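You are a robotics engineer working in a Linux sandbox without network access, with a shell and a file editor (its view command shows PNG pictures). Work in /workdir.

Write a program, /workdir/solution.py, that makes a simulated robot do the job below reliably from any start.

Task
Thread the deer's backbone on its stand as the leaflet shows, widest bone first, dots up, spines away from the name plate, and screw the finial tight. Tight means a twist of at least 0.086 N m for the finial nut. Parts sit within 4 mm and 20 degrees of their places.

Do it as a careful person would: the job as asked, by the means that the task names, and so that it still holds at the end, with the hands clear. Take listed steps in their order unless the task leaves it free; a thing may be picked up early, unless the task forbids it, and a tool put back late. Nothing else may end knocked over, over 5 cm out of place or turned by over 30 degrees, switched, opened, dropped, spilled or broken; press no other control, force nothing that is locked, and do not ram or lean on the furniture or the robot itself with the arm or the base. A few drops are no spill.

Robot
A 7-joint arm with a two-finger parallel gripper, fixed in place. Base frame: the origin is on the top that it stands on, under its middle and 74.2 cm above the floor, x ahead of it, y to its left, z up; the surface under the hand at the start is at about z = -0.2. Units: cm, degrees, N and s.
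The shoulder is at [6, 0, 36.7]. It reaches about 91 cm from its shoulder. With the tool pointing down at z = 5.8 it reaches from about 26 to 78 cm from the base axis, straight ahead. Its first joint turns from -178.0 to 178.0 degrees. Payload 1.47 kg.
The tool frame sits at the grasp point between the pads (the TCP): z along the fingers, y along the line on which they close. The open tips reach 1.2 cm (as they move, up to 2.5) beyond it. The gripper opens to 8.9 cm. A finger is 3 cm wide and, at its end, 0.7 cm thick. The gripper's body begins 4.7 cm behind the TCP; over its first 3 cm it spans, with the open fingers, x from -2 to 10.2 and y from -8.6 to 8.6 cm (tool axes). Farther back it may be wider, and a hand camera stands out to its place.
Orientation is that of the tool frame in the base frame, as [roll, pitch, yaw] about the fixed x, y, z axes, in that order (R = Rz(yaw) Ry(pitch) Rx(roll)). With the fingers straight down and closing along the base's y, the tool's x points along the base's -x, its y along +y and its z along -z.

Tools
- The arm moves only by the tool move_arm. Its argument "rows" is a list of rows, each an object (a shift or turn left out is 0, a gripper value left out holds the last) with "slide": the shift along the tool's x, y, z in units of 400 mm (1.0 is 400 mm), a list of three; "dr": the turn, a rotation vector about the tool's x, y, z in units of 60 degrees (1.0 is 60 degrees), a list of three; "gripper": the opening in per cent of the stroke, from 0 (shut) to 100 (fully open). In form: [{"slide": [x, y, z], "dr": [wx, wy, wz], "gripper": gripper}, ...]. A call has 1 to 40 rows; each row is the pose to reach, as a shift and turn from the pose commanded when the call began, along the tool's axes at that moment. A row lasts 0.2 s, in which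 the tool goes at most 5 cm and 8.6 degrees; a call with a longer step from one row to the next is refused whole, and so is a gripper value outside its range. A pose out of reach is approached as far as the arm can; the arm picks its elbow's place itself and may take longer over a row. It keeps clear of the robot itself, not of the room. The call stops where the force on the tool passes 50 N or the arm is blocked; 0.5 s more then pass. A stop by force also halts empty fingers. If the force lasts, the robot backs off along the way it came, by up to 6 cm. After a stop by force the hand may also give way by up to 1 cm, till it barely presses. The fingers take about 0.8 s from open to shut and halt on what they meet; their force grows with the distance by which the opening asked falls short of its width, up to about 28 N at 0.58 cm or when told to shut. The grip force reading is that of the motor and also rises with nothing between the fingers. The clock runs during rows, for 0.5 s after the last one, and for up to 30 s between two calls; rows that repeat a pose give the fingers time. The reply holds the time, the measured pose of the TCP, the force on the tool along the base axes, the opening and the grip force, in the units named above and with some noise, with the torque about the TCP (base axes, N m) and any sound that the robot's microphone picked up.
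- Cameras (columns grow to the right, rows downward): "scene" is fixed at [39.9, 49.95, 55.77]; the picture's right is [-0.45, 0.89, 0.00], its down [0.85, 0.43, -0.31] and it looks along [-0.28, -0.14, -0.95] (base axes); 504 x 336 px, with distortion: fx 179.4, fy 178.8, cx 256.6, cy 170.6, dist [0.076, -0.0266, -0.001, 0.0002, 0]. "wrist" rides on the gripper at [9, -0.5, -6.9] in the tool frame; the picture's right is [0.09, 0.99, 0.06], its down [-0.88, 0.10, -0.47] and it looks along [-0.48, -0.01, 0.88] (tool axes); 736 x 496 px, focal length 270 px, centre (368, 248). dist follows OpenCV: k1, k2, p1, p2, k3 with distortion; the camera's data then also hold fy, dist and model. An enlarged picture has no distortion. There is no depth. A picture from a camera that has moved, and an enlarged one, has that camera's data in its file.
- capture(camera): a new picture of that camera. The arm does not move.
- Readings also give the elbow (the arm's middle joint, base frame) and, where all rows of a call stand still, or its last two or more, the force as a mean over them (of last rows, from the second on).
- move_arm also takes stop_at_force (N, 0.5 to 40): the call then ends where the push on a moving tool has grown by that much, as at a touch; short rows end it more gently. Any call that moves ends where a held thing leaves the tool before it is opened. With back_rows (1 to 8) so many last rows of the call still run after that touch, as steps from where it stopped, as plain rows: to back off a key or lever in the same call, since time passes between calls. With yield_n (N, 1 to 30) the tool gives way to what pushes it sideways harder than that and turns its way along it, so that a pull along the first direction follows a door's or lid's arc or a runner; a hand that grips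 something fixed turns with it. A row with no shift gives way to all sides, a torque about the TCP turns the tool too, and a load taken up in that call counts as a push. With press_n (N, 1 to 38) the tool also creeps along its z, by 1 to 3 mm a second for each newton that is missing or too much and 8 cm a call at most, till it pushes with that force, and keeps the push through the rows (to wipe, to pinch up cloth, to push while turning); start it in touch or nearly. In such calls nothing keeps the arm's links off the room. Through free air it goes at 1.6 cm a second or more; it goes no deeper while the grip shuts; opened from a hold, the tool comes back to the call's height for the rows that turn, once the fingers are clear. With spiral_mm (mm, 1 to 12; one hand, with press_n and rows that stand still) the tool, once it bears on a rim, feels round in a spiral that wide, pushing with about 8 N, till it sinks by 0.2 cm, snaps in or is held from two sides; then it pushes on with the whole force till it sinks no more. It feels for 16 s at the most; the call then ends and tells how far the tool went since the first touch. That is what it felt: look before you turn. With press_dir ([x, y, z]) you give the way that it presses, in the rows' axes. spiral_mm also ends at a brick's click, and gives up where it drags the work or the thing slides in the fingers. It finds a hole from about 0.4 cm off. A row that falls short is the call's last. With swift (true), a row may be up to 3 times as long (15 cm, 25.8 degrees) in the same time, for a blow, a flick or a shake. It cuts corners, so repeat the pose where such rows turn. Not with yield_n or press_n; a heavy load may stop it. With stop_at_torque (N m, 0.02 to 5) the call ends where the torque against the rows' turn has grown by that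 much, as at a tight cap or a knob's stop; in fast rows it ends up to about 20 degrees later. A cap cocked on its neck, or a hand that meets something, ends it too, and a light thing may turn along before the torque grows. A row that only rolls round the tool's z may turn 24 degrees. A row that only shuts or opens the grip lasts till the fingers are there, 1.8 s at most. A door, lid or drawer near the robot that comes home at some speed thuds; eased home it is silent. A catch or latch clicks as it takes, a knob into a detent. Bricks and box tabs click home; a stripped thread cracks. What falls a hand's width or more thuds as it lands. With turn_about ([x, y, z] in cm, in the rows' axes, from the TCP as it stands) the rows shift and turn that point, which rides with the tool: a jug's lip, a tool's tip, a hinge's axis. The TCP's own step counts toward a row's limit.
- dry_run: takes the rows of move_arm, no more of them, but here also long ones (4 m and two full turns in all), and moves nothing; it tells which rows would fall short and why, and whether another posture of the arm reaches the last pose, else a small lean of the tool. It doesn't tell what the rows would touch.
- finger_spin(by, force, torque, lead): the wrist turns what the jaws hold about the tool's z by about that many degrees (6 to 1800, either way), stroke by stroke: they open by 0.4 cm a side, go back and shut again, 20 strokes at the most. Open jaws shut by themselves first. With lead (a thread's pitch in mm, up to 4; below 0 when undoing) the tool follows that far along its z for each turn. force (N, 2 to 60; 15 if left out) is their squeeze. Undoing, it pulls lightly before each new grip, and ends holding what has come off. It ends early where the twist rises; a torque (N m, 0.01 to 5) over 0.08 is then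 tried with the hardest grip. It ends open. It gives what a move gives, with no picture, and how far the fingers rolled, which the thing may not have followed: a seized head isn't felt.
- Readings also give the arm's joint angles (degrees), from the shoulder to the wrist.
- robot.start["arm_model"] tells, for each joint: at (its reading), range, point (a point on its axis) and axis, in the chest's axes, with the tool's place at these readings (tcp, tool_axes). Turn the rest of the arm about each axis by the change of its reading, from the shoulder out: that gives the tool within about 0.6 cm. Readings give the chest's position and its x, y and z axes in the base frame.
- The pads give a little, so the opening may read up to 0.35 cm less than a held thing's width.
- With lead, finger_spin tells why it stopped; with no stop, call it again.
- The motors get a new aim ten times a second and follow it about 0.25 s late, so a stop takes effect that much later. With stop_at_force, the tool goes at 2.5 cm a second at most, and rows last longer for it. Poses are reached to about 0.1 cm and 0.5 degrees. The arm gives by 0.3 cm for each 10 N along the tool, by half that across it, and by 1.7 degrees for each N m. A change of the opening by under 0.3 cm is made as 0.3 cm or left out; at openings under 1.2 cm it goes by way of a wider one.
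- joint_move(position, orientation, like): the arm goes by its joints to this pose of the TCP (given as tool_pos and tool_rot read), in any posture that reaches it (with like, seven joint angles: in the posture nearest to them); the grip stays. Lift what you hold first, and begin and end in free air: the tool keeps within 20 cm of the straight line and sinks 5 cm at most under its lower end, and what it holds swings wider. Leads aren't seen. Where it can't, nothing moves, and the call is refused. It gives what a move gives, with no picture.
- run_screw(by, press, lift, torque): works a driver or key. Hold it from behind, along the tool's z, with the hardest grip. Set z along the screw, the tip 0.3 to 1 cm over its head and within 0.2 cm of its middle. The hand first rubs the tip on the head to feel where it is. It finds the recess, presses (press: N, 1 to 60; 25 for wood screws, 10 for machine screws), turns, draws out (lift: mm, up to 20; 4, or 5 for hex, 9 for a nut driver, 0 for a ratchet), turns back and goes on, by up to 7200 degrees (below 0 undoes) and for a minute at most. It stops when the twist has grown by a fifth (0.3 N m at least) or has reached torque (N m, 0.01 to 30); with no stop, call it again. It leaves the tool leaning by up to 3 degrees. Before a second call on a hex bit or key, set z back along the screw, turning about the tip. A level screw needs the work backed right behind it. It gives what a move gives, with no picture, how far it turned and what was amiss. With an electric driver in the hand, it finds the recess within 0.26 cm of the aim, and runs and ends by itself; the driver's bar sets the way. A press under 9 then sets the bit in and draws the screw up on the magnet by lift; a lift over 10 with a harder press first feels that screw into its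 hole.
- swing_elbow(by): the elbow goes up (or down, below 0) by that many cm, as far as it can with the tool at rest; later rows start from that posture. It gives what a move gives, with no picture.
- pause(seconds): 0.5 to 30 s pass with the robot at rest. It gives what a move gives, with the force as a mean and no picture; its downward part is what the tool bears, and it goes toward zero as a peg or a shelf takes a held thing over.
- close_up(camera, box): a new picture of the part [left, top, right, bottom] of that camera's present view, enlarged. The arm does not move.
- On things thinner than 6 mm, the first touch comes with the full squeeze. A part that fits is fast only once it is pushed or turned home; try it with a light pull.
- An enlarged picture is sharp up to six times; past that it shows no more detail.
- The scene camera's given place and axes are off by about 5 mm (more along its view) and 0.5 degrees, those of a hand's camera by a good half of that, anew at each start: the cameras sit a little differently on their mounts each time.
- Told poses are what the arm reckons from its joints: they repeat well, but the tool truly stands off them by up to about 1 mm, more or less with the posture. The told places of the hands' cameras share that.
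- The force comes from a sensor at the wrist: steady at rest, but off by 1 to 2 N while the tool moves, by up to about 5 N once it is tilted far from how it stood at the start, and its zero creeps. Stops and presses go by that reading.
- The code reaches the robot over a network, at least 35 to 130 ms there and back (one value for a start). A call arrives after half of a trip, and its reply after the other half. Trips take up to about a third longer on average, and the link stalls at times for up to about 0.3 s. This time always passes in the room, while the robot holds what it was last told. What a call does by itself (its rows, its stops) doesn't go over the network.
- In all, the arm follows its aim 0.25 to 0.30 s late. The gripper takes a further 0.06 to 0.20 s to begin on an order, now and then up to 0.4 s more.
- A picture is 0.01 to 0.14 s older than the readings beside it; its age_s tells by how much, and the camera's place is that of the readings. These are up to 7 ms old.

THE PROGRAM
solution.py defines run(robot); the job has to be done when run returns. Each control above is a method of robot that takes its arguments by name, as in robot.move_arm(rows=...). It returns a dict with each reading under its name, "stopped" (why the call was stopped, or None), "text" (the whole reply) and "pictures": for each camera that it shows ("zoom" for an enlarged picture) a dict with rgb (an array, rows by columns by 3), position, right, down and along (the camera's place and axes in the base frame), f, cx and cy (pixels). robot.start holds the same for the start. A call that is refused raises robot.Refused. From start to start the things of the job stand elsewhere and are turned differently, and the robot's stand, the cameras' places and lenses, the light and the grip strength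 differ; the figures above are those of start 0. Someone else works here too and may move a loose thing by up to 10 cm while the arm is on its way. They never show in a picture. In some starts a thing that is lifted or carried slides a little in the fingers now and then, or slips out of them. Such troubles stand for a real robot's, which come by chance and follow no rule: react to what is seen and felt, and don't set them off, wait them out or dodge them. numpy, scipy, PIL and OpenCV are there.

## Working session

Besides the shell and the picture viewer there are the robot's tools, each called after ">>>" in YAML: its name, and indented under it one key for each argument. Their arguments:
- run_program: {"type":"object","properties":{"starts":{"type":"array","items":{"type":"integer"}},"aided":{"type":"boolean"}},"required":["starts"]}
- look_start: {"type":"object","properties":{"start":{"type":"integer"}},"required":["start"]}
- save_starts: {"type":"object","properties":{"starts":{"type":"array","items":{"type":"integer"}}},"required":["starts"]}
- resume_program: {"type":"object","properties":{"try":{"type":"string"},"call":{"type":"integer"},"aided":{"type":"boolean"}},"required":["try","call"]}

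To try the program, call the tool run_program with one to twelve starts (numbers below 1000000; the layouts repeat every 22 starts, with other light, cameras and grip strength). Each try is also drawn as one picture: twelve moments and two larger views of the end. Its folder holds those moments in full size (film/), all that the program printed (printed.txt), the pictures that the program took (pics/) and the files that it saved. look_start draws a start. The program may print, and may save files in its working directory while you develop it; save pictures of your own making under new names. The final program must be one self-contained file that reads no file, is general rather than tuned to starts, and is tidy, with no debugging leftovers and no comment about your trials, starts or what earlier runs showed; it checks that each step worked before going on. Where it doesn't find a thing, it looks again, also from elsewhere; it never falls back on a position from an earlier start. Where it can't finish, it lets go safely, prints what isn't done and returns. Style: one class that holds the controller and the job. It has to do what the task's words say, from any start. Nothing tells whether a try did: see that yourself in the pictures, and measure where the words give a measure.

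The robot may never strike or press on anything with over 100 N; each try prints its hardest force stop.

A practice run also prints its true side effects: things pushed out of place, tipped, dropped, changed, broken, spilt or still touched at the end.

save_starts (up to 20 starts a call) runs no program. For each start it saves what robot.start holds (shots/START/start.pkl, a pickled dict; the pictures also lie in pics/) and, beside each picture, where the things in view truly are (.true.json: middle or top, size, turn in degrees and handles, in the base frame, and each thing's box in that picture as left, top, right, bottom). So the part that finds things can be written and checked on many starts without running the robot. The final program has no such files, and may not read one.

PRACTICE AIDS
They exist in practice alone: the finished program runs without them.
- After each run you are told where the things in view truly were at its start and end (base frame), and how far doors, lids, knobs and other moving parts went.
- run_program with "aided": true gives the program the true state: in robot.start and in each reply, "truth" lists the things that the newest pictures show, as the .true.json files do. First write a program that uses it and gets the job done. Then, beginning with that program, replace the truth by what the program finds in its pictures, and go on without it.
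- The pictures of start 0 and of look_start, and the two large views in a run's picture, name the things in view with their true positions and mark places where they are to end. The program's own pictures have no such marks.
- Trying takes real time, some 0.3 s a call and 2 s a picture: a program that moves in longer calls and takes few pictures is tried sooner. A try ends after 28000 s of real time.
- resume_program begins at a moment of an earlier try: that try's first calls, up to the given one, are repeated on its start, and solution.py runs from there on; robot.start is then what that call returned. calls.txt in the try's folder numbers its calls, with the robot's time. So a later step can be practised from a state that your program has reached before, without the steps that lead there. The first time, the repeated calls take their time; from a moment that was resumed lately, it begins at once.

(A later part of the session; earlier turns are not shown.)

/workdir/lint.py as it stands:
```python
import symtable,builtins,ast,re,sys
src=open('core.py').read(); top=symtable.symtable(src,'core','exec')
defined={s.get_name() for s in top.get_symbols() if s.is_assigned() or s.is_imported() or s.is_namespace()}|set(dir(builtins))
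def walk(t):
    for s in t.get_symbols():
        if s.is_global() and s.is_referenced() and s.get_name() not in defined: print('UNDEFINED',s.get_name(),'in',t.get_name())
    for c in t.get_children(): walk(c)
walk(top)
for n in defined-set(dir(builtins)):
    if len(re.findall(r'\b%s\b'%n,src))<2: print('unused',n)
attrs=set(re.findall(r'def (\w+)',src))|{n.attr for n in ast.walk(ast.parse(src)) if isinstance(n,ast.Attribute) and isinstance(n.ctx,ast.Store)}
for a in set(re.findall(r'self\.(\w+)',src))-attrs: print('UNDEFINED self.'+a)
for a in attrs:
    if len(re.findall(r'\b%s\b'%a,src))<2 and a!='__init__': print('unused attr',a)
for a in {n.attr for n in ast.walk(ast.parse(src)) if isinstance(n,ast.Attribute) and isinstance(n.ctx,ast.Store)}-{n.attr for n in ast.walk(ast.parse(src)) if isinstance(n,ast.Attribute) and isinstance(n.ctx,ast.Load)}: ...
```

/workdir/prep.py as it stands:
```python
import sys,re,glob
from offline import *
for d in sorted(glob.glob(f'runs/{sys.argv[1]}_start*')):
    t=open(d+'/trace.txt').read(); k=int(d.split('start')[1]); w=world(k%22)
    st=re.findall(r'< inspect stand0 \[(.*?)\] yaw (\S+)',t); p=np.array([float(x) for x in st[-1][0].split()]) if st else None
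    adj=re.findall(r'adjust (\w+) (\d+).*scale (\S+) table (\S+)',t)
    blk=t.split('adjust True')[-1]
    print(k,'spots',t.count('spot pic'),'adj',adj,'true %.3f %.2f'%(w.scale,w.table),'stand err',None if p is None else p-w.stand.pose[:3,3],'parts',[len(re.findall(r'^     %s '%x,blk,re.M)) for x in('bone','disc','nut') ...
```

>>> run_program:
  starts: [178,500,501,502,503,504,505,506,507,508,509,510]
  aided: true

```text
start 178: the program ran to its end; ended at 51 s after 80 calls; force stops 0; side effects: none; picture: runs/044_start178/film.png
truly, at the start (base frame, cm): red-dotted vertebra middle [70.0, -20.0, 0.9], turned -75.0 degrees; felt disc middle [35.3, -42.7, 1.9], turned 171.0 degrees; orange-dotted vertebra middle [33.5, -25.1, 0.9], turned 58.0 degrees; felt disc middle [30.2, -41.9, 1.9], turned 171.0 degrees; yellow-dotted vertebra middle [83.7, -3.1, 0.9], turned -173.0 degrees; felt disc middle [25.1, -41.1, 1.9], turned 171.0 degrees; green-dotted vertebra middle [51.7, -11.9, 0.9], turned -90.0 degrees; felt disc middle [20.0, -40.2, 1.9], turned 171.0 degrees; blue-dotted vertebra middle [85.6, -20.8, 0.9], turned -165.0 degrees; felt disc middle [14.9, -39.4, 1.9], turned 171.0 degrees; purple-dotted vertebra middle [32.3, -11.2, 0.9], turned -109.0 degrees; finial nut middle [17.3, -24.1, 1.0], turned 97.0 degrees; backbone stand middle [51.1, -24.3, 8.9], turned -144.0 degrees
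truly, at the end (base frame, cm): red-dotted vertebra middle [70.0, -20.0, 0.9], turned -75.0 degrees; felt disc middle [35.3, -42.7, 1.9], turned 171.0 degrees; orange-dotted vertebra middle [33.5, -25.1, 0.9], turned 58.0 degrees; felt disc middle [30.2, -41.9, 1.9], turned 171.0 degrees; yellow-dotted vertebra middle [83.7, -3.1, 0.9], turned -173.0 degrees; felt disc middle [25.1, -41.1, 1.9], turned 171.0 degrees; green-dotted vertebra middle [51.7, -11.9, 0.9], turned -90.0 degrees; felt disc middle [20.0, -40.2, 1.9], turned 171.0 degrees; blue-dotted vertebra middle [85.6, -20.8, 0.9], turned -165.0 degrees; felt disc middle [14.9, -39.4, 1.9], turned 171.0 degrees; purple-dotted vertebra middle [32.3, -11.2, 0.9], turned -109.0 degrees; finial nut middle [17.3, -24.1, 1.0], turned 97.0 degrees; backbone stand middle [51.1, -24.3, 8.9], turned -144.0 degrees; disc board middle [25.1, -41.1, 1.2], turned 171.0 degrees
real 82 s

start 500: the program ran to its end; ended at 52 s after 53 calls; force stops 0; side effects: none; picture: runs/044_start500/film.png
truly, at the start (base frame, cm): red-dotted vertebra middle [73.0, -21.0, 0.7], turned -112.0 degrees; felt disc middle [38.7, -37.9, 1.7], turned -168.0 degrees; orange-dotted vertebra middle [27.3, -28.5, 0.7], turned 89.0 degrees; felt disc middle [33.7, -39.0, 1.7], turned -168.0 degrees; yellow-dotted vertebra middle [79.6, -8.6, 0.7], turned -156.0 degrees; felt disc middle [28.8, -40.0, 1.7], turned -168.0 degrees; green-dotted vertebra middle [40.0, -12.0, 0.7], turned -105.0 degrees; felt disc middle [23.8, -41.1, 1.7], turned -168.0 degrees; blue-dotted vertebra middle [81.7, -29.3, 0.7], turned -63.0 degrees; felt disc middle [18.9, -42.1, 1.7], turned -168.0 degrees; purple-dotted vertebra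 middle [63.1, -14.6, 0.7], turned 24.0 degrees; finial nut middle [50.2, -36.3, 0.9], turned 73.0 degrees; backbone stand middle [55.1, -26.3, 8.6], turned -169.0 degrees
truly, at the end (base frame, cm): red-dotted vertebra middle [73.0, -21.0, 0.7], turned -112.0 degrees; felt disc middle [38.7, -37.9, 1.7], turned -168.0 degrees; orange-dotted vertebra middle [27.3, -28.5, 0.7], turned 89.0 degrees; felt disc middle [33.7, -39.0, 1.7], turned -168.0 degrees; yellow-dotted vertebra middle [79.6, -8.6, 0.7], turned -156.0 degrees; felt disc middle [28.8, -40.0, 1.7], turned -168.0 degrees; green-dotted vertebra middle [40.0, -12.0, 0.7], turned -105.0 degrees; felt disc middle [23.8, -41.1, 1.7], turned -168.0 degrees; blue-dotted vertebra middle [81.7, -29.3, 0.7], turned -63.0 degrees; felt disc middle [18.9, -42.1, 1.7], turned -168.0 degrees; purple-dotted vertebra middle [63.1, -14.6, 0.7], turned 24.0 degrees; finial nut middle [50.2, -36.3, 0.9], turned 73.0 degrees; backbone stand middle [55.1, -26.3, 8.6], turned -169.0 degrees; disc board middle [28.8, -40.0, 1.1], turned -168.0 degrees; backbone leaflet middle [63.0, -54.4, 13.3], turned -179.0 degrees
real 61 s

start 501: the program ran to its end; ended at 44 s after 55 calls; force stops 0; side effects: none; picture: runs/044_start501/film.png
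truly, at the start (base frame, cm): red-dotted vertebra middle [43.7, 49.0, 0.7], turned 0.0 degrees; felt disc middle [46.5, 12.0, 1.6], turned -104.0 degrees; orange-dotted vertebra middle [24.1, -8.3, 0.7], turned 43.0 degrees; felt disc middle [45.3, 7.3, 1.6], turned -104.0 degrees; yellow-dotted vertebra middle [20.0, 27.5, 0.7], turned -100.0 degrees; felt disc middle [44.1, 2.5, 1.6], turned -104.0 degrees; green-dotted vertebra middle [25.9, 46.4, 0.7], turned -88.0 degrees; felt disc middle [42.9, -2.2, 1.6], turned -104.0 degrees; blue-dotted vertebra middle [35.3, 59.8, 0.7], turned -150.0 degrees; felt disc middle [41.6, -6.9, 1.6], turned -104.0 degrees; purple-dotted vertebra middle [43.9, 61.0, 0.7], turned 103.0 degrees; finial nut middle [46.1, 18.5, 0.8], turned 170.0 degrees; backbone stand middle [34.0, 28.9, 8.3], turned -89.0 degrees
truly, at the end (base frame, cm): red-dotted vertebra middle [43.7, 49.0, 0.7], turned 0.0 degrees; felt disc middle [46.5, 12.0, 1.6], turned -104.0 degrees; orange-dotted vertebra middle [24.1, -8.3, 0.7], turned 43.0 degrees; felt disc middle [45.3, 7.3, 1.6], turned -104.0 degrees; yellow-dotted vertebra middle [20.0, 27.5, 0.7], turned -100.0 degrees; felt disc middle [44.1, 2.5, 1.6], turned -104.0 degrees; green-dotted vertebra middle [25.9, 46.4, 0.7], turned -88.0 degrees; felt disc middle [42.9, -2.2, 1.6], turned -104.0 degrees; blue-dotted vertebra middle [35.3, 59.8, 0.7], turned -150.0 degrees; felt disc middle [41.6, -6.9, 1.6], turned -104.0 degrees; purple-dotted vertebra middle [43.9, 61.0, 0.7], turned 103.0 degrees; finial nut middle [46.1, 18.5, 0.8], turned 170.0 degrees; backbone stand middle [34.0, 28.9, 8.3], turned -89.0 degrees; disc board middle [44.1, 2.5, 1.0], turned -104.0 degrees; backbone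 leaflet middle [63.2, 30.6, 12.6], turned -94.0 degrees
real 57 s

start 502: the program ran to its end; ended at 39 s after 49 calls; force stops 0; side effects: none; picture: runs/044_start502/film.png
truly, at the start (base frame, cm): red-dotted vertebra middle [37.5, -35.0, 0.5], turned -163.0 degrees; felt disc middle [61.3, -13.4, 1.4], turned -69.0 degrees; orange-dotted vertebra middle [39.4, 13.0, 0.5], turned 175.0 degrees; felt disc middle [63.0, -18.0, 1.4], turned -69.0 degrees; yellow-dotted vertebra middle [35.3, -17.5, 0.5], turned 35.0 degrees; felt disc middle [64.8, -22.6, 1.4], turned -69.0 degrees; green-dotted vertebra middle [52.5, -0.4, 0.5], turned -49.0 degrees; felt disc middle [66.6, -27.2, 1.4], turned -69.0 degrees; blue-dotted vertebra middle [22.7, 7.1, 0.5], turned 162.0 degrees; felt disc middle [68.4, -31.8, 1.4], turned -69.0 degrees; purple-dotted vertebra middle [25.1, -13.9, 0.5], turned -83.0 degrees; finial nut middle [58.9, -47.7, 0.6], turned -29.0 degrees; backbone stand middle [44.7, -10.3, 8.1], turned -37.0 degrees; disc board middle [64.8, -22.6, 0.8], turned -69.0 degrees; backbone leaflet middle [63.0, 12.9, 12.2], turned -47.0 degrees
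truly, at the end (base frame, cm): red-dotted vertebra middle [37.5, -35.0, 0.5], turned -163.0 degrees; felt disc middle [61.3, -13.4, 1.4], turned -69.0 degrees; orange-dotted vertebra middle [39.4, 13.0, 0.5], turned 175.0 degrees; felt disc middle [63.0, -18.0, 1.4], turned -69.0 degrees; yellow-dotted vertebra middle [35.3, -17.5, 0.5], turned 35.0 degrees; felt disc middle [64.8, -22.6, 1.4], turned -69.0 degrees; green-dotted vertebra middle [52.5, -0.4, 0.5], turned -49.0 degrees; felt disc middle [66.6, -27.2, 1.4], turned -69.0 degrees; blue-dotted vertebra middle [22.7, 7.1, 0.5], turned 162.0 degrees; felt disc middle [68.4, -31.8, 1.4], turned -69.0 degrees; purple-dotted vertebra middle [25.1, -13.9, 0.5], turned -83.0 degrees; finial nut middle [58.9, -47.7, 0.6], turned -29.0 degrees; backbone stand middle [44.7, -10.3, 8.1], turned -37.0 degrees; disc board middle [64.8, -22.6, 0.8], turned -69.0 degrees; backbone leaflet middle [63.0, 12.9, 12.2], turned -47.0 degrees
real 57 s

start 503: the program ran to its end; ended at 53 s after 68 calls; force stops 0; side effects: none; picture: runs/044_start503/film.png
truly, at the start (base frame, cm): red-dotted vertebra middle [36.4, -14.9, 0.1], turned -173.0 degrees; felt disc middle [66.2, -11.6, 1.1], turned -48.0 degrees; orange-dotted vertebra middle [19.8, 11.9, 0.1], turned 133.0 degrees; felt disc middle [69.5, -15.3, 1.1], turned -48.0 degrees; yellow-dotted vertebra middle [55.6, -19.2, 0.1], turned -14.0 degrees; felt disc middle [72.7, -19.0, 1.1], turned -48.0 degrees; green-dotted vertebra middle [25.3, 26.1, 0.1], turned 3.0 degrees; felt disc middle [76.0, -22.6, 1.1], turned -48.0 degrees; blue-dotted vertebra middle [39.0, 8.3, 0.1], turned -161.0 degrees; felt disc middle [79.3,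 -26.3, 1.1], turned -48.0 degrees; purple-dotted vertebra middle [32.0, -7.7, 0.1], turned 12.0 degrees; finial nut middle [56.0, -0.5, 0.2], turned 5.0 degrees; backbone leaflet middle [59.3, 19.3, 11.9], turned -39.0 degrees; backbone stand middle [45.1, -3.2, 7.7], turned -41.0 degrees
truly, at the end (base frame, cm): red-dotted vertebra middle [36.4, -14.9, 0.1], turned -173.0 degrees; felt disc middle [66.2, -11.6, 1.1], turned -48.0 degrees; orange-dotted vertebra middle [19.8, 11.9, 0.1], turned 133.0 degrees; felt disc middle [69.5, -15.3, 1.1], turned -48.0 degrees; yellow-dotted vertebra middle [55.6, -19.2, 0.1], turned -14.0 degrees; felt disc middle [72.7, -19.0, 1.1], turned -48.0 degrees; green-dotted vertebra middle [25.3, 26.1, 0.1], turned 3.0 degrees; felt disc middle [76.0, -22.6, 1.1], turned -48.0 degrees; blue-dotted vertebra middle [39.0, 8.3, 0.1], turned -161.0 degrees; felt disc middle [79.3, -26.3, 1.1], turned -48.0 degrees; purple-dotted vertebra middle [32.0, -7.7, 0.1], turned 12.0 degrees; finial nut middle [56.0, -0.5, 0.2], turned 5.0 degrees; backbone stand middle [45.1, -3.2, 7.7], turned -41.0 degrees; backbone leaflet middle [59.3, 19.3, 11.9], turned -39.0 degrees; disc board middle [72.7, -19.0, 0.4], turned -48.0 degrees
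real 74 s

start 504: the program ran to its end; ended at 50 s after 57 calls; force stops 0; side effects: none; picture: runs/044_start504/film.png
truly, at the start (base frame, cm): red-dotted vertebra middle [70.6, 34.8, 0.5], turned 45.0 degrees; felt disc middle [35.4, -7.0, 1.5], turned -141.0 degrees; orange-dotted vertebra middle [31.8, 0.3, 0.5], turned -86.0 degrees; felt disc middle [31.4, -10.3, 1.5], turned -141.0 degrees; yellow-dotted vertebra middle [55.9, 29.3, 0.5], turned -138.0 degrees; felt disc middle [27.4, -13.6, 1.5], turned -141.0 degrees; green-dotted vertebra middle [26.6, 12.6, 0.5], turned 23.0 degrees; felt disc middle [23.4, -16.8, 1.5], turned -141.0 degrees; blue-dotted vertebra middle [39.4, 33.9, 0.5], turned -138.0 degrees; felt disc middle [19.4, -20.1, 1.5], turned -141.0 degrees; purple-dotted vertebra middle [44.8, -0.3, 0.5], turned -75.0 degrees; finial nut middle [26.1, -22.6, 0.7], turned 165.0 degrees; backbone stand middle [40.6, 11.3, 8.5], turned -83.0 degrees; backbone leaflet middle [66.8, -3.9, 13.6], turned -146.0 degrees
truly, at the end (base frame, cm): red-dotted vertebra middle [70.6, 34.8, 0.5], turned 45.0 degrees; felt disc middle [35.4, -7.0, 1.5], turned -141.0 degrees; orange-dotted vertebra middle [31.8, 0.3, 0.5], turned -86.0 degrees; felt disc middle [31.4, -10.3, 1.5], turned -141.0 degrees; yellow-dotted vertebra middle [55.9, 29.3, 0.5], turned -138.0 degrees; felt disc middle [27.4, -13.6, 1.5], turned -141.0 degrees; green-dotted vertebra middle [26.6, 12.6, 0.5], turned 23.0 degrees; felt disc middle [23.4, -16.8, 1.5], turned -141.0 degrees; blue-dotted vertebra middle [39.4, 33.9, 0.5], turned -138.0 degrees; felt disc middle [19.4, -20.1, 1.5], turned -141.0 degrees; purple-dotted vertebra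 middle [44.8, -0.3, 0.5], turned -75.0 degrees; finial nut middle [26.1, -22.6, 0.7], turned 165.0 degrees; backbone stand middle [40.6, 11.3, 8.5], turned -83.0 degrees; disc board middle [27.4, -13.6, 0.9], turned -141.0 degrees; backbone leaflet middle [66.8, -3.9, 13.6], turned -146.0 degrees
real 63 s

start 505: the program ran to its end; ended at 44 s after 54 calls; force stops 0; side effects: none; picture: runs/044_start505/film.png
truly, at the start (base frame, cm): red-dotted vertebra middle [61.3, -31.9, 0.5], turned 53.0 degrees; felt disc middle [62.7, -11.8, 1.5], turned -47.0 degrees; orange-dotted vertebra middle [27.6, 12.4, 0.5], turned -174.0 degrees; felt disc middle [66.2, -15.5, 1.5], turned -47.0 degrees; yellow-dotted vertebra middle [21.4, 21.2, 0.5], turned -119.0 degrees; felt disc middle [69.6, -19.2, 1.5], turned -47.0 degrees; green-dotted vertebra middle [33.2, 7.9, 0.5], turned 77.0 degrees; felt disc middle [73.1, -22.9, 1.5], turned -47.0 degrees; blue-dotted vertebra middle [30.3, -15.8, 0.5], turned 39.0 degrees; felt disc middle [76.6, -26.6, 1.5], turned -47.0 degrees; purple-dotted vertebra middle [24.4, -10.9, 0.5], turned -89.0 degrees; finial nut middle [52.1, -17.2, 0.7], turned 102.0 degrees; backbone stand middle [41.0, -6.3, 8.4], turned -76.0 degrees; disc board middle [69.6, -19.2, 0.9], turned -47.0 degrees; backbone leaflet middle [63.1, 10.7, 13.3], turned -44.0 degrees
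truly, at the end (base frame, cm): red-dotted vertebra middle [61.3, -31.9, 0.5], turned 53.0 degrees; felt disc middle [62.7, -11.8, 1.5], turned -47.0 degrees; orange-dotted vertebra middle [27.6, 12.4, 0.5], turned -174.0 degrees; felt disc middle [66.2, -15.5, 1.5], turned -47.0 degrees; yellow-dotted vertebra middle [21.4, 21.2, 0.5], turned -119.0 degrees; felt disc middle [69.6, -19.2, 1.5], turned -47.0 degrees; green-dotted vertebra middle [33.2, 7.9, 0.5], turned 77.0 degrees; felt disc middle [73.1, -22.9, 1.5], turned -47.0 degrees; blue-dotted vertebra middle [30.3, -15.8, 0.5], turned 39.0 degrees; felt disc middle [76.6, -26.6, 1.5], turned -47.0 degrees; purple-dotted vertebra middle [24.4, -10.9, 0.5], turned -89.0 degrees; finial nut middle [52.1, -17.2, 0.7], turned 102.0 degrees; backbone stand middle [41.0, -6.3, 8.4], turned -76.0 degrees
real 63 s

start 506: the program ran to its end; ended at 56 s after 74 calls; force stops 0; side effects: none; picture: runs/044_start506/film.png
truly, at the start (base frame, cm): red-dotted vertebra middle [44.9, 51.7, 0.7], turned 103.0 degrees; felt disc middle [41.6, 18.4, 1.7], turned -94.0 degrees; orange-dotted vertebra middle [17.4, 18.4, 0.7], turned -139.0 degrees; felt disc middle [41.3, 13.3, 1.7], turned -94.0 degrees; yellow-dotted vertebra middle [28.0, 25.6, 0.7], turned -70.0 degrees; felt disc middle [40.9, 8.3, 1.7], turned -94.0 degrees; green-dotted vertebra middle [28.7, 67.4, 0.7], turned 40.0 degrees; felt disc middle [40.6, 3.2, 1.7], turned -94.0 degrees; blue-dotted vertebra middle [45.5, 69.1, 0.7], turned -92.0 degrees; felt disc middle [40.3, -1.8, 1.7], turned -94.0 degrees; purple-dotted vertebra middle [23.1, 40.0, 0.7], turned 37.0 degrees; finial nut middle [34.3, 50.9,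 0.8], turned -45.0 degrees; disc board middle [40.9, 8.3, 1.0], turned -94.0 degrees; backbone leaflet middle [62.2, 31.4, 13.3], turned -102.0 degrees; backbone stand middle [34.9, 35.7, 8.5], turned -103.0 degrees
truly, at the end (base frame, cm): red-dotted vertebra middle [44.9, 51.7, 0.7], turned 103.0 degrees; felt disc middle [41.6, 18.4, 1.7], turned -94.0 degrees; orange-dotted vertebra middle [17.4, 18.4, 0.7], turned -139.0 degrees; felt disc middle [41.3, 13.3, 1.7], turned -94.0 degrees; yellow-dotted vertebra middle [28.0, 25.6, 0.7], turned -70.0 degrees; felt disc middle [40.9, 8.3, 1.7], turned -94.0 degrees; green-dotted vertebra middle [28.7, 67.4, 0.7], turned 40.0 degrees; felt disc middle [40.6, 3.2, 1.7], turned -94.0 degrees; blue-dotted vertebra middle [45.5, 69.1, 0.7], turned -92.0 degrees; felt disc middle [40.3, -1.8, 1.7], turned -94.0 degrees; purple-dotted vertebra middle [23.1, 40.0, 0.7], turned 37.0 degrees; finial nut middle [34.3, 50.9, 0.8], turned -45.0 degrees; backbone stand middle [34.9, 35.7, 8.5], turned -103.0 degrees; backbone leaflet middle [62.2, 31.4, 13.3], turned -102.0 degrees; disc board middle [40.9, 8.3, 1.0], turned -94.0 degrees
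real 85 s

start 507: the program ran to its end; ended at 52 s after 59 calls; force stops 0; side effects: none; picture: runs/044_start507/film.png
truly, at the start (base frame, cm): red-dotted vertebra middle [51.3, -34.2, 0.1], turned 99.0 degrees; felt disc middle [56.2, -17.1, 1.1], turned -34.0 degrees; orange-dotted vertebra middle [56.0, -9.0, 0.1], turned 153.0 degrees; felt disc middle [60.4, -19.9, 1.1], turned -34.0 degrees; yellow-dotted vertebra middle [21.2, 20.0, 0.1], turned -60.0 degrees; felt disc middle [64.5, -22.8, 1.1], turned -34.0 degrees; green-dotted vertebra middle [36.2, -3.8, 0.1], turned 31.0 degrees; felt disc middle [68.7, -25.6, 1.1], turned -34.0 degrees; blue-dotted vertebra middle [18.0, -7.8, 0.1], turned 85.0 degrees; felt disc middle [72.8, -28.4, 1.1], turned -34.0 degrees; purple-dotted vertebra middle [38.5, -23.7, 0.1], turned 118.0 degrees; finial nut middle [70.1, -41.9, 0.3], turned 134.0 degrees; backbone stand middle [45.4, -13.0, 7.9], turned -45.0 degrees; disc board middle [64.5, -22.8, 0.4], turned -34.0 degrees; backbone leaflet middle [64.2, 10.6, 12.2], turned -53.0 degrees
truly, at the end (base frame, cm): red-dotted vertebra middle [51.3, -34.2, 0.1], turned 99.0 degrees; felt disc middle [56.2, -17.1, 1.1], turned -34.0 degrees; orange-dotted vertebra middle [56.0, -9.0, 0.1], turned 153.0 degrees; felt disc middle [60.4, -19.9, 1.1], turned -34.0 degrees; yellow-dotted vertebra middle [21.2, 20.0, 0.1], turned -60.0 degrees; felt disc middle [64.5, -22.8, 1.1], turned -34.0 degrees; green-dotted vertebra middle [36.2, -3.8, 0.1], turned 31.0 degrees; felt disc middle [68.7, -25.6, 1.1], turned -34.0 degrees; blue-dotted vertebra middle [18.0, -7.8, 0.1], turned 85.0 degrees; felt disc middle [72.8, -28.4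, 1.1], turned -34.0 degrees; purple-dotted vertebra middle [38.5, -23.7, 0.1], turned 118.0 degrees; finial nut middle [70.1, -41.9, 0.3], turned 134.0 degrees; backbone stand middle [45.4, -13.0, 7.9], turned -45.0 degrees; disc board middle [64.5, -22.8, 0.4], turned -34.0 degrees; backbone leaflet middle [64.2, 10.6, 12.2], turned -53.0 degrees
real 66 s

start 508: the program ran to its end; ended at 52 s after 61 calls; force stops 0; side effects: none; picture: runs/044_start508/film.png
truly, at the start (base frame, cm): red-dotted vertebra middle [70.0, -20.0, 0.9], turned -75.0 degrees; felt disc middle [35.3, -42.7, 1.9], turned 171.0 degrees; orange-dotted vertebra middle [33.5, -25.1, 0.9], turned 58.0 degrees; felt disc middle [30.2, -41.9, 1.9], turned 171.0 degrees; yellow-dotted vertebra middle [83.7, -3.1, 0.9], turned -173.0 degrees; felt disc middle [25.1, -41.1, 1.9], turned 171.0 degrees; green-dotted vertebra middle [51.7, -11.9, 0.9], turned -90.0 degrees; felt disc middle [20.0, -40.2, 1.9], turned 171.0 degrees; blue-dotted vertebra middle [85.6, -20.8, 0.9], turned -165.0 degrees; felt disc middle [14.9, -39.4, 1.9], turned 171.0 degrees; purple-dotted vertebra middle [32.3, -11.2, 0.9], turned -109.0 degrees; finial nut middle [17.3, -24.1, 1.0], turned 97.0 degrees; disc board middle [25.1, -41.1, 1.2], turned 171.0 degrees
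truly, at the end (base frame, cm): red-dotted vertebra middle [70.0, -20.0, 0.9], turned -75.0 degrees; felt disc middle [35.3, -42.7, 1.9], turned 171.0 degrees; orange-dotted vertebra middle [33.5, -25.1, 0.9], turned 58.0 degrees; felt disc middle [30.2, -41.9, 1.9], turned 171.0 degrees; yellow-dotted vertebra middle [83.7, -3.1, 0.9], turned -173.0 degrees; felt disc middle [25.1, -41.1, 1.9], turned 171.0 degrees; green-dotted vertebra middle [51.7, -11.9, 0.9], turned -90.0 degrees; felt disc middle [20.0, -40.2, 1.9], turned 171.0 degrees; blue-dotted vertebra middle [85.6, -20.8, 0.9], turned -165.0 degrees; felt disc middle [14.9, -39.4, 1.9], turned 171.0 degrees; purple-dotted vertebra middle [32.3, -11.2, 0.9], turned -109.0 degrees; finial nut middle [17.3, -24.1, 1.0], turned 97.0 degrees; backbone stand middle [51.1, -24.3, 8.9], turned -144.0 degrees; disc board middle [25.1, -41.1, 1.2], turned 171.0 degrees
real 72 s

start 509: the program ran to its end; ended at 48 s after 57 calls; force stops 0; side effects: none; picture: runs/044_start509/film.png
truly, at the start (base frame, cm): red-dotted vertebra middle [29.5, -53.9, 0.5], turned 26.0 degrees; felt disc middle [39.8, -38.7, 1.4], turned -55.0 degrees; orange-dotted vertebra middle [19.6, -4.0, 0.5], turned 51.0 degrees; felt disc middle [42.8, -42.8, 1.4], turned -55.0 degrees; yellow-dotted vertebra middle [17.0, -24.2, 0.5], turned -164.0 degrees; felt disc middle [45.7, -47.0, 1.4], turned -55.0 degrees; green-dotted vertebra middle [38.8, -62.4, 0.5], turned 69.0 degrees; felt disc middle [48.7, -51.1, 1.4], turned -55.0 degrees; blue-dotted vertebra middle [34.3, -31.8, 0.5], turned 96.0 degrees; felt disc middle [51.6, -55.3, 1.4], turned -55.0 degrees; purple-dotted vertebra middle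 [3.8, -32.4, 0.5], turned -165.0 degrees; finial nut middle [37.1, -46.6, 0.6], turned -123.0 degrees; backbone stand middle [26.3, -37.8, 8.3], turned -52.0 degrees; backbone leaflet middle [49.2, -20.4, 13.2], turned -55.0 degrees; disc board middle [45.7, -47.0, 0.8], turned -55.0 degrees
truly, at the end (base frame, cm): red-dotted vertebra middle [29.5, -53.9, 0.5], turned 26.0 degrees; felt disc middle [39.8, -38.7, 1.4], turned -55.0 degrees; orange-dotted vertebra middle [19.6, -4.0, 0.5], turned 51.0 degrees; felt disc middle [42.8, -42.8, 1.4], turned -55.0 degrees; yellow-dotted vertebra middle [17.0, -24.2, 0.5], turned -164.0 degrees; felt disc middle [45.7, -47.0, 1.4], turned -55.0 degrees; green-dotted vertebra middle [38.8, -62.4, 0.5], turned 69.0 degrees; felt disc middle [48.7, -51.1, 1.4], turned -55.0 degrees; blue-dotted vertebra middle [34.3, -31.8, 0.5], turned 96.0 degrees; felt disc middle [51.6, -55.3, 1.4], turned -55.0 degrees; purple-dotted vertebra middle [3.8, -32.4, 0.5], turned -165.0 degrees; finial nut middle [37.1, -46.6, 0.6], turned -123.0 degrees; backbone stand middle [26.3, -37.8, 8.3], turned -52.0 degrees; disc board middle [45.7, -47.0, 0.8], turned -55.0 degrees; backbone leaflet middle [49.2, -20.4, 13.2], turned -55.0 degrees
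real 65 s

start 510: the program ran to its end; ended at 65 s after 73 calls; force stops 0; side effects: none; picture: runs/044_start510/film.png
truly, at the start (base frame, cm): red-dotted vertebra middle [42.2, 13.8, 0.6], turned 178.0 degrees; felt disc middle [60.7, 1.0, 1.6], turned -44.0 degrees; orange-dotted vertebra middle [33.4, 25.9, 0.6], turned -22.0 degrees; felt disc middle [64.3, -2.5, 1.6], turned -44.0 degrees; yellow-dotted vertebra middle [66.1, -25.6, 0.6], turned 7.0 degrees; felt disc middle [68.0, -6.0, 1.6], turned -44.0 degrees; green-dotted vertebra middle [42.3, -20.3, 0.6], turned -67.0 degrees; felt disc middle [71.7, -9.5, 1.6], turned -44.0 degrees; blue-dotted vertebra middle [16.9, 13.0, 0.6], turned 129.0 degrees; felt disc middle [75.3, -13.0, 1.6], turned -44.0 degrees; purple-dotted vertebra middle [33.9, 37.6, 0.6], turned 61.0 degrees; finial nut middle [32.7, -5.1, 0.8], turned -91.0 degrees; backbone leaflet middle [62.5, 23.1, 12.2], turned -41.0 degrees; backbone stand middle [47.7, -4.5, 8.5], turned -75.0 degrees; disc board middle [68.0, -6.0, 1.0], turned -44.0 degrees
truly, at the end (base frame, cm): red-dotted vertebra middle [42.2, 13.8, 0.6], turned 178.0 degrees; felt disc middle [60.7, 1.0, 1.6], turned -44.0 degrees; orange-dotted vertebra middle [33.4, 25.9, 0.6], turned -22.0 degrees; felt disc middle [64.3, -2.5, 1.6], turned -44.0 degrees; yellow-dotted vertebra middle [66.1, -25.6, 0.6], turned 7.0 degrees; felt disc middle [68.0, -6.0, 1.6], turned -44.0 degrees; green-dotted vertebra middle [42.3, -20.3, 0.6], turned -67.0 degrees; felt disc middle [71.7, -9.5, 1.6], turned -44.0 degrees; blue-dotted vertebra middle [16.9, 13.0, 0.6], turned 129.0 degrees; felt disc middle [75.3, -13.0, 1.6], turned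 -44.0 degrees; purple-dotted vertebra middle [33.9, 37.6, 0.6], turned 61.0 degrees; finial nut middle [32.7, -5.1, 0.8], turned -91.0 degrees; backbone stand middle [47.7, -4.5, 8.5], turned -75.0 degrees; disc board middle [68.0, -6.0, 1.0], turned -44.0 degrees; backbone leaflet middle [62.5, 23.1, 12.2], turned -41.0 degrees
real 80 s
```

```bash
cd /workdir; cp core.py solution.py; python prep.py 044
```

```text
178 spots 4 adj [('True', '5', '0.9947', '-0.003')] true 0.994 -0.10 stand err [ 0.  -0.1  0.1] parts [6, 5, 1] plate ['T'] stops 0
500 spots 2 adj [('True', '6', '0.9695', '-0.112')] true 0.972 -0.20 stand err [-0.   0.   0.1] parts [6, 5, 1] plate ['T'] stops 0
501 spots 2 adj [('True', '6', '0.9347', '-0.185')] true 0.939 -0.20 stand err [ 0.1 -0.1  0. ] parts [6, 5, 1] plate ['T'] stops 0
502 spots 2 adj [('True', '7', '0.9470', '-0.384')] true 0.950 -0.40 stand err [0.1 0.1 0. ] parts [6, 5, 1] plate ['T'] stops 0
503 spots 4 adj [('True', '7', '0.9449', '-0.798')] true 0.950 -0.80 stand err [0.1 0.  0. ] parts [6, 5, 1] plate ['T'] stops 0
504 spots 2 adj [('True', '7', '0.9914', '-0.432')] true 0.994 -0.40 stand err [-0.  -0.1 -0. ] parts [6, 5, 1] plate ['T'] stops 0
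505 spots 2 adj [('True', '5', '0.9689', '-0.431')] true 0.972 -0.40 stand err [-0.   0.1 -0. ] parts [6, 5, 1] plate ['F', 'T'] stops 0
506 spots 5 adj [('True', '5', '0.9688', '-0.181')] true 0.972 -0.20 stand err [0.2 0.  0. ] parts [6, 5, 1] plate ['T'] stops 0
507 spots 3 adj [('True', '7', '0.9621', '-0.821')] true 0.967 -0.80 stand err [ 0.1  0.1 -0. ] parts [6, 5, 1] plate ['T'] stops 0
508 spots 5 adj [('True', '5', '1.0026', '-0.161')] true 0.994 -0.10 stand err [ 0.1 -0.1 -0.1] parts [6, 5, 1] plate ['T'] stops 0
509 spots 2 adj [('True', '6', '0.9739', '-0.466')] true 0.978 -0.50 stand err [-0.  0.  0.] parts [6, 5, 1] plate ['F', 'T'] stops 0
510 spots 3 adj [('True', '5', '0.9706', '-0.398')] true 0.972 -0.30 stand err [ 0.1  0.1 -0.1] parts [6, 5, 1] plate ['T'] stops 0
```

```bash
cd /workdir; for k in 505 509; do sed -n '/> find_front/,$p' runs/044_start$k/trace.txt | cut -c1-150; done; grep -c "sees_name_plate False" runs/04[12]_*/trace.txt runs/03[68]_*/trace.txt | grep -v ":0"
```

```text
> find_front
   #51 t41.0 joint_move   [51.59, -3.43, 26.56] F [-0.2, 0.3, 0.2] Tz 0.0 w 8.88 0.2 q [  4   2  -8 126   0  53 -18]  
  match stand pic37 score 0.77 [40.84 -6.51 -0.43]
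  refine stand pic[37] q0.82 [40.42 -6.5  -0.87] yaw 103.3 tilt 0.0 d [-0.42  0.01 -0.44]
< inspect stand0 [40.69 -6.44 -0.43] yaw 103.3 tilt 0.0 (0.9s)
< sees_name_plate False (0.9s)
   #53 t43.8 joint_move   [30.65, -20.2, 26.56] F [0.0, 0.1, 0.0] Tz 0.01 w 8.88 0.1 q [-46 -24   0 151  12  55  74]  
  match stand pic38 score 0.80 [40.89 -6.17 -0.43]
  refine stand pic[38] q0.98 [40.93 -6.21 -0.36] yaw 103.9 tilt 0.0 d [ 0.04 -0.04  0.07]
< inspect stand0 [40.97 -6.16 -0.43] yaw 103.9 tilt 0.0 (0.7s)
< sees_name_plate True (0.7s)
< find_front None (4.9s)
> find_front
   #53 t39.1 joint_move   [5.74, -33.07, 25.99] F [0.4, 1.0, -0.2] Tz 0.03 w 8.88 0.0 q [-80 -13  -4 141 -12  64 146]  
   #54 t44.4 joint_move   [35.69, -31.11, 26.65] F [0.0, 0.1, -0.4] Tz 0.01 w 8.88 0.0 q [-40  -3  -6 131   0  52 -84]  
  match stand pic39 score 0.82 [ 26.3  -37.44  -0.47]
  refine stand pic[39] q0.86 [ 26.16 -37.7   -0.44] yaw 128.0 tilt 0.0 d [-0.15 -0.25  0.02]
< inspect stand0 [ 26.14 -37.71  -0.47] yaw 128.0 tilt 0.0 (0.9s)
< sees_name_plate False (0.9s)
   #56 t48.3 joint_move   [16.63, -44.46, 26.59] F [-0.1, 0.2, -0.2] Tz -0.01 w 8.88 0.1 q [-54   2 -23 125   1  53  65]  
  match stand pic40 score 0.82 [ 26.14 -37.71  -0.47]
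  refine stand pic[40] q0.96 [ 26.25 -37.78  -0.46] yaw 127.9 tilt 0.0 d [ 0.11 -0.07  0.01]
< inspect stand0 [ 26.26 -37.77  -0.47] yaw 127.9 tilt 0.0 (0.7s)
< sees_name_plate True (0.7s)
< find_front None (7.9s)
runs/041_start157/trace.txt:1
runs/041_start161/trace.txt:1
runs/041_start162/trace.txt:1
runs/042_start175/trace.txt:1
runs/036_start139/trace.txt:1
runs/036_start140/trace.txt:1
runs/038_start153/trace.txt:1
```

```bash
cd /workdir; cmp core.py solution.py && cmp core.py keep/core_v13.py && echo "solution.py is the tidy v13"; python lint.py
```

```text
solution.py is the tidy v13
```

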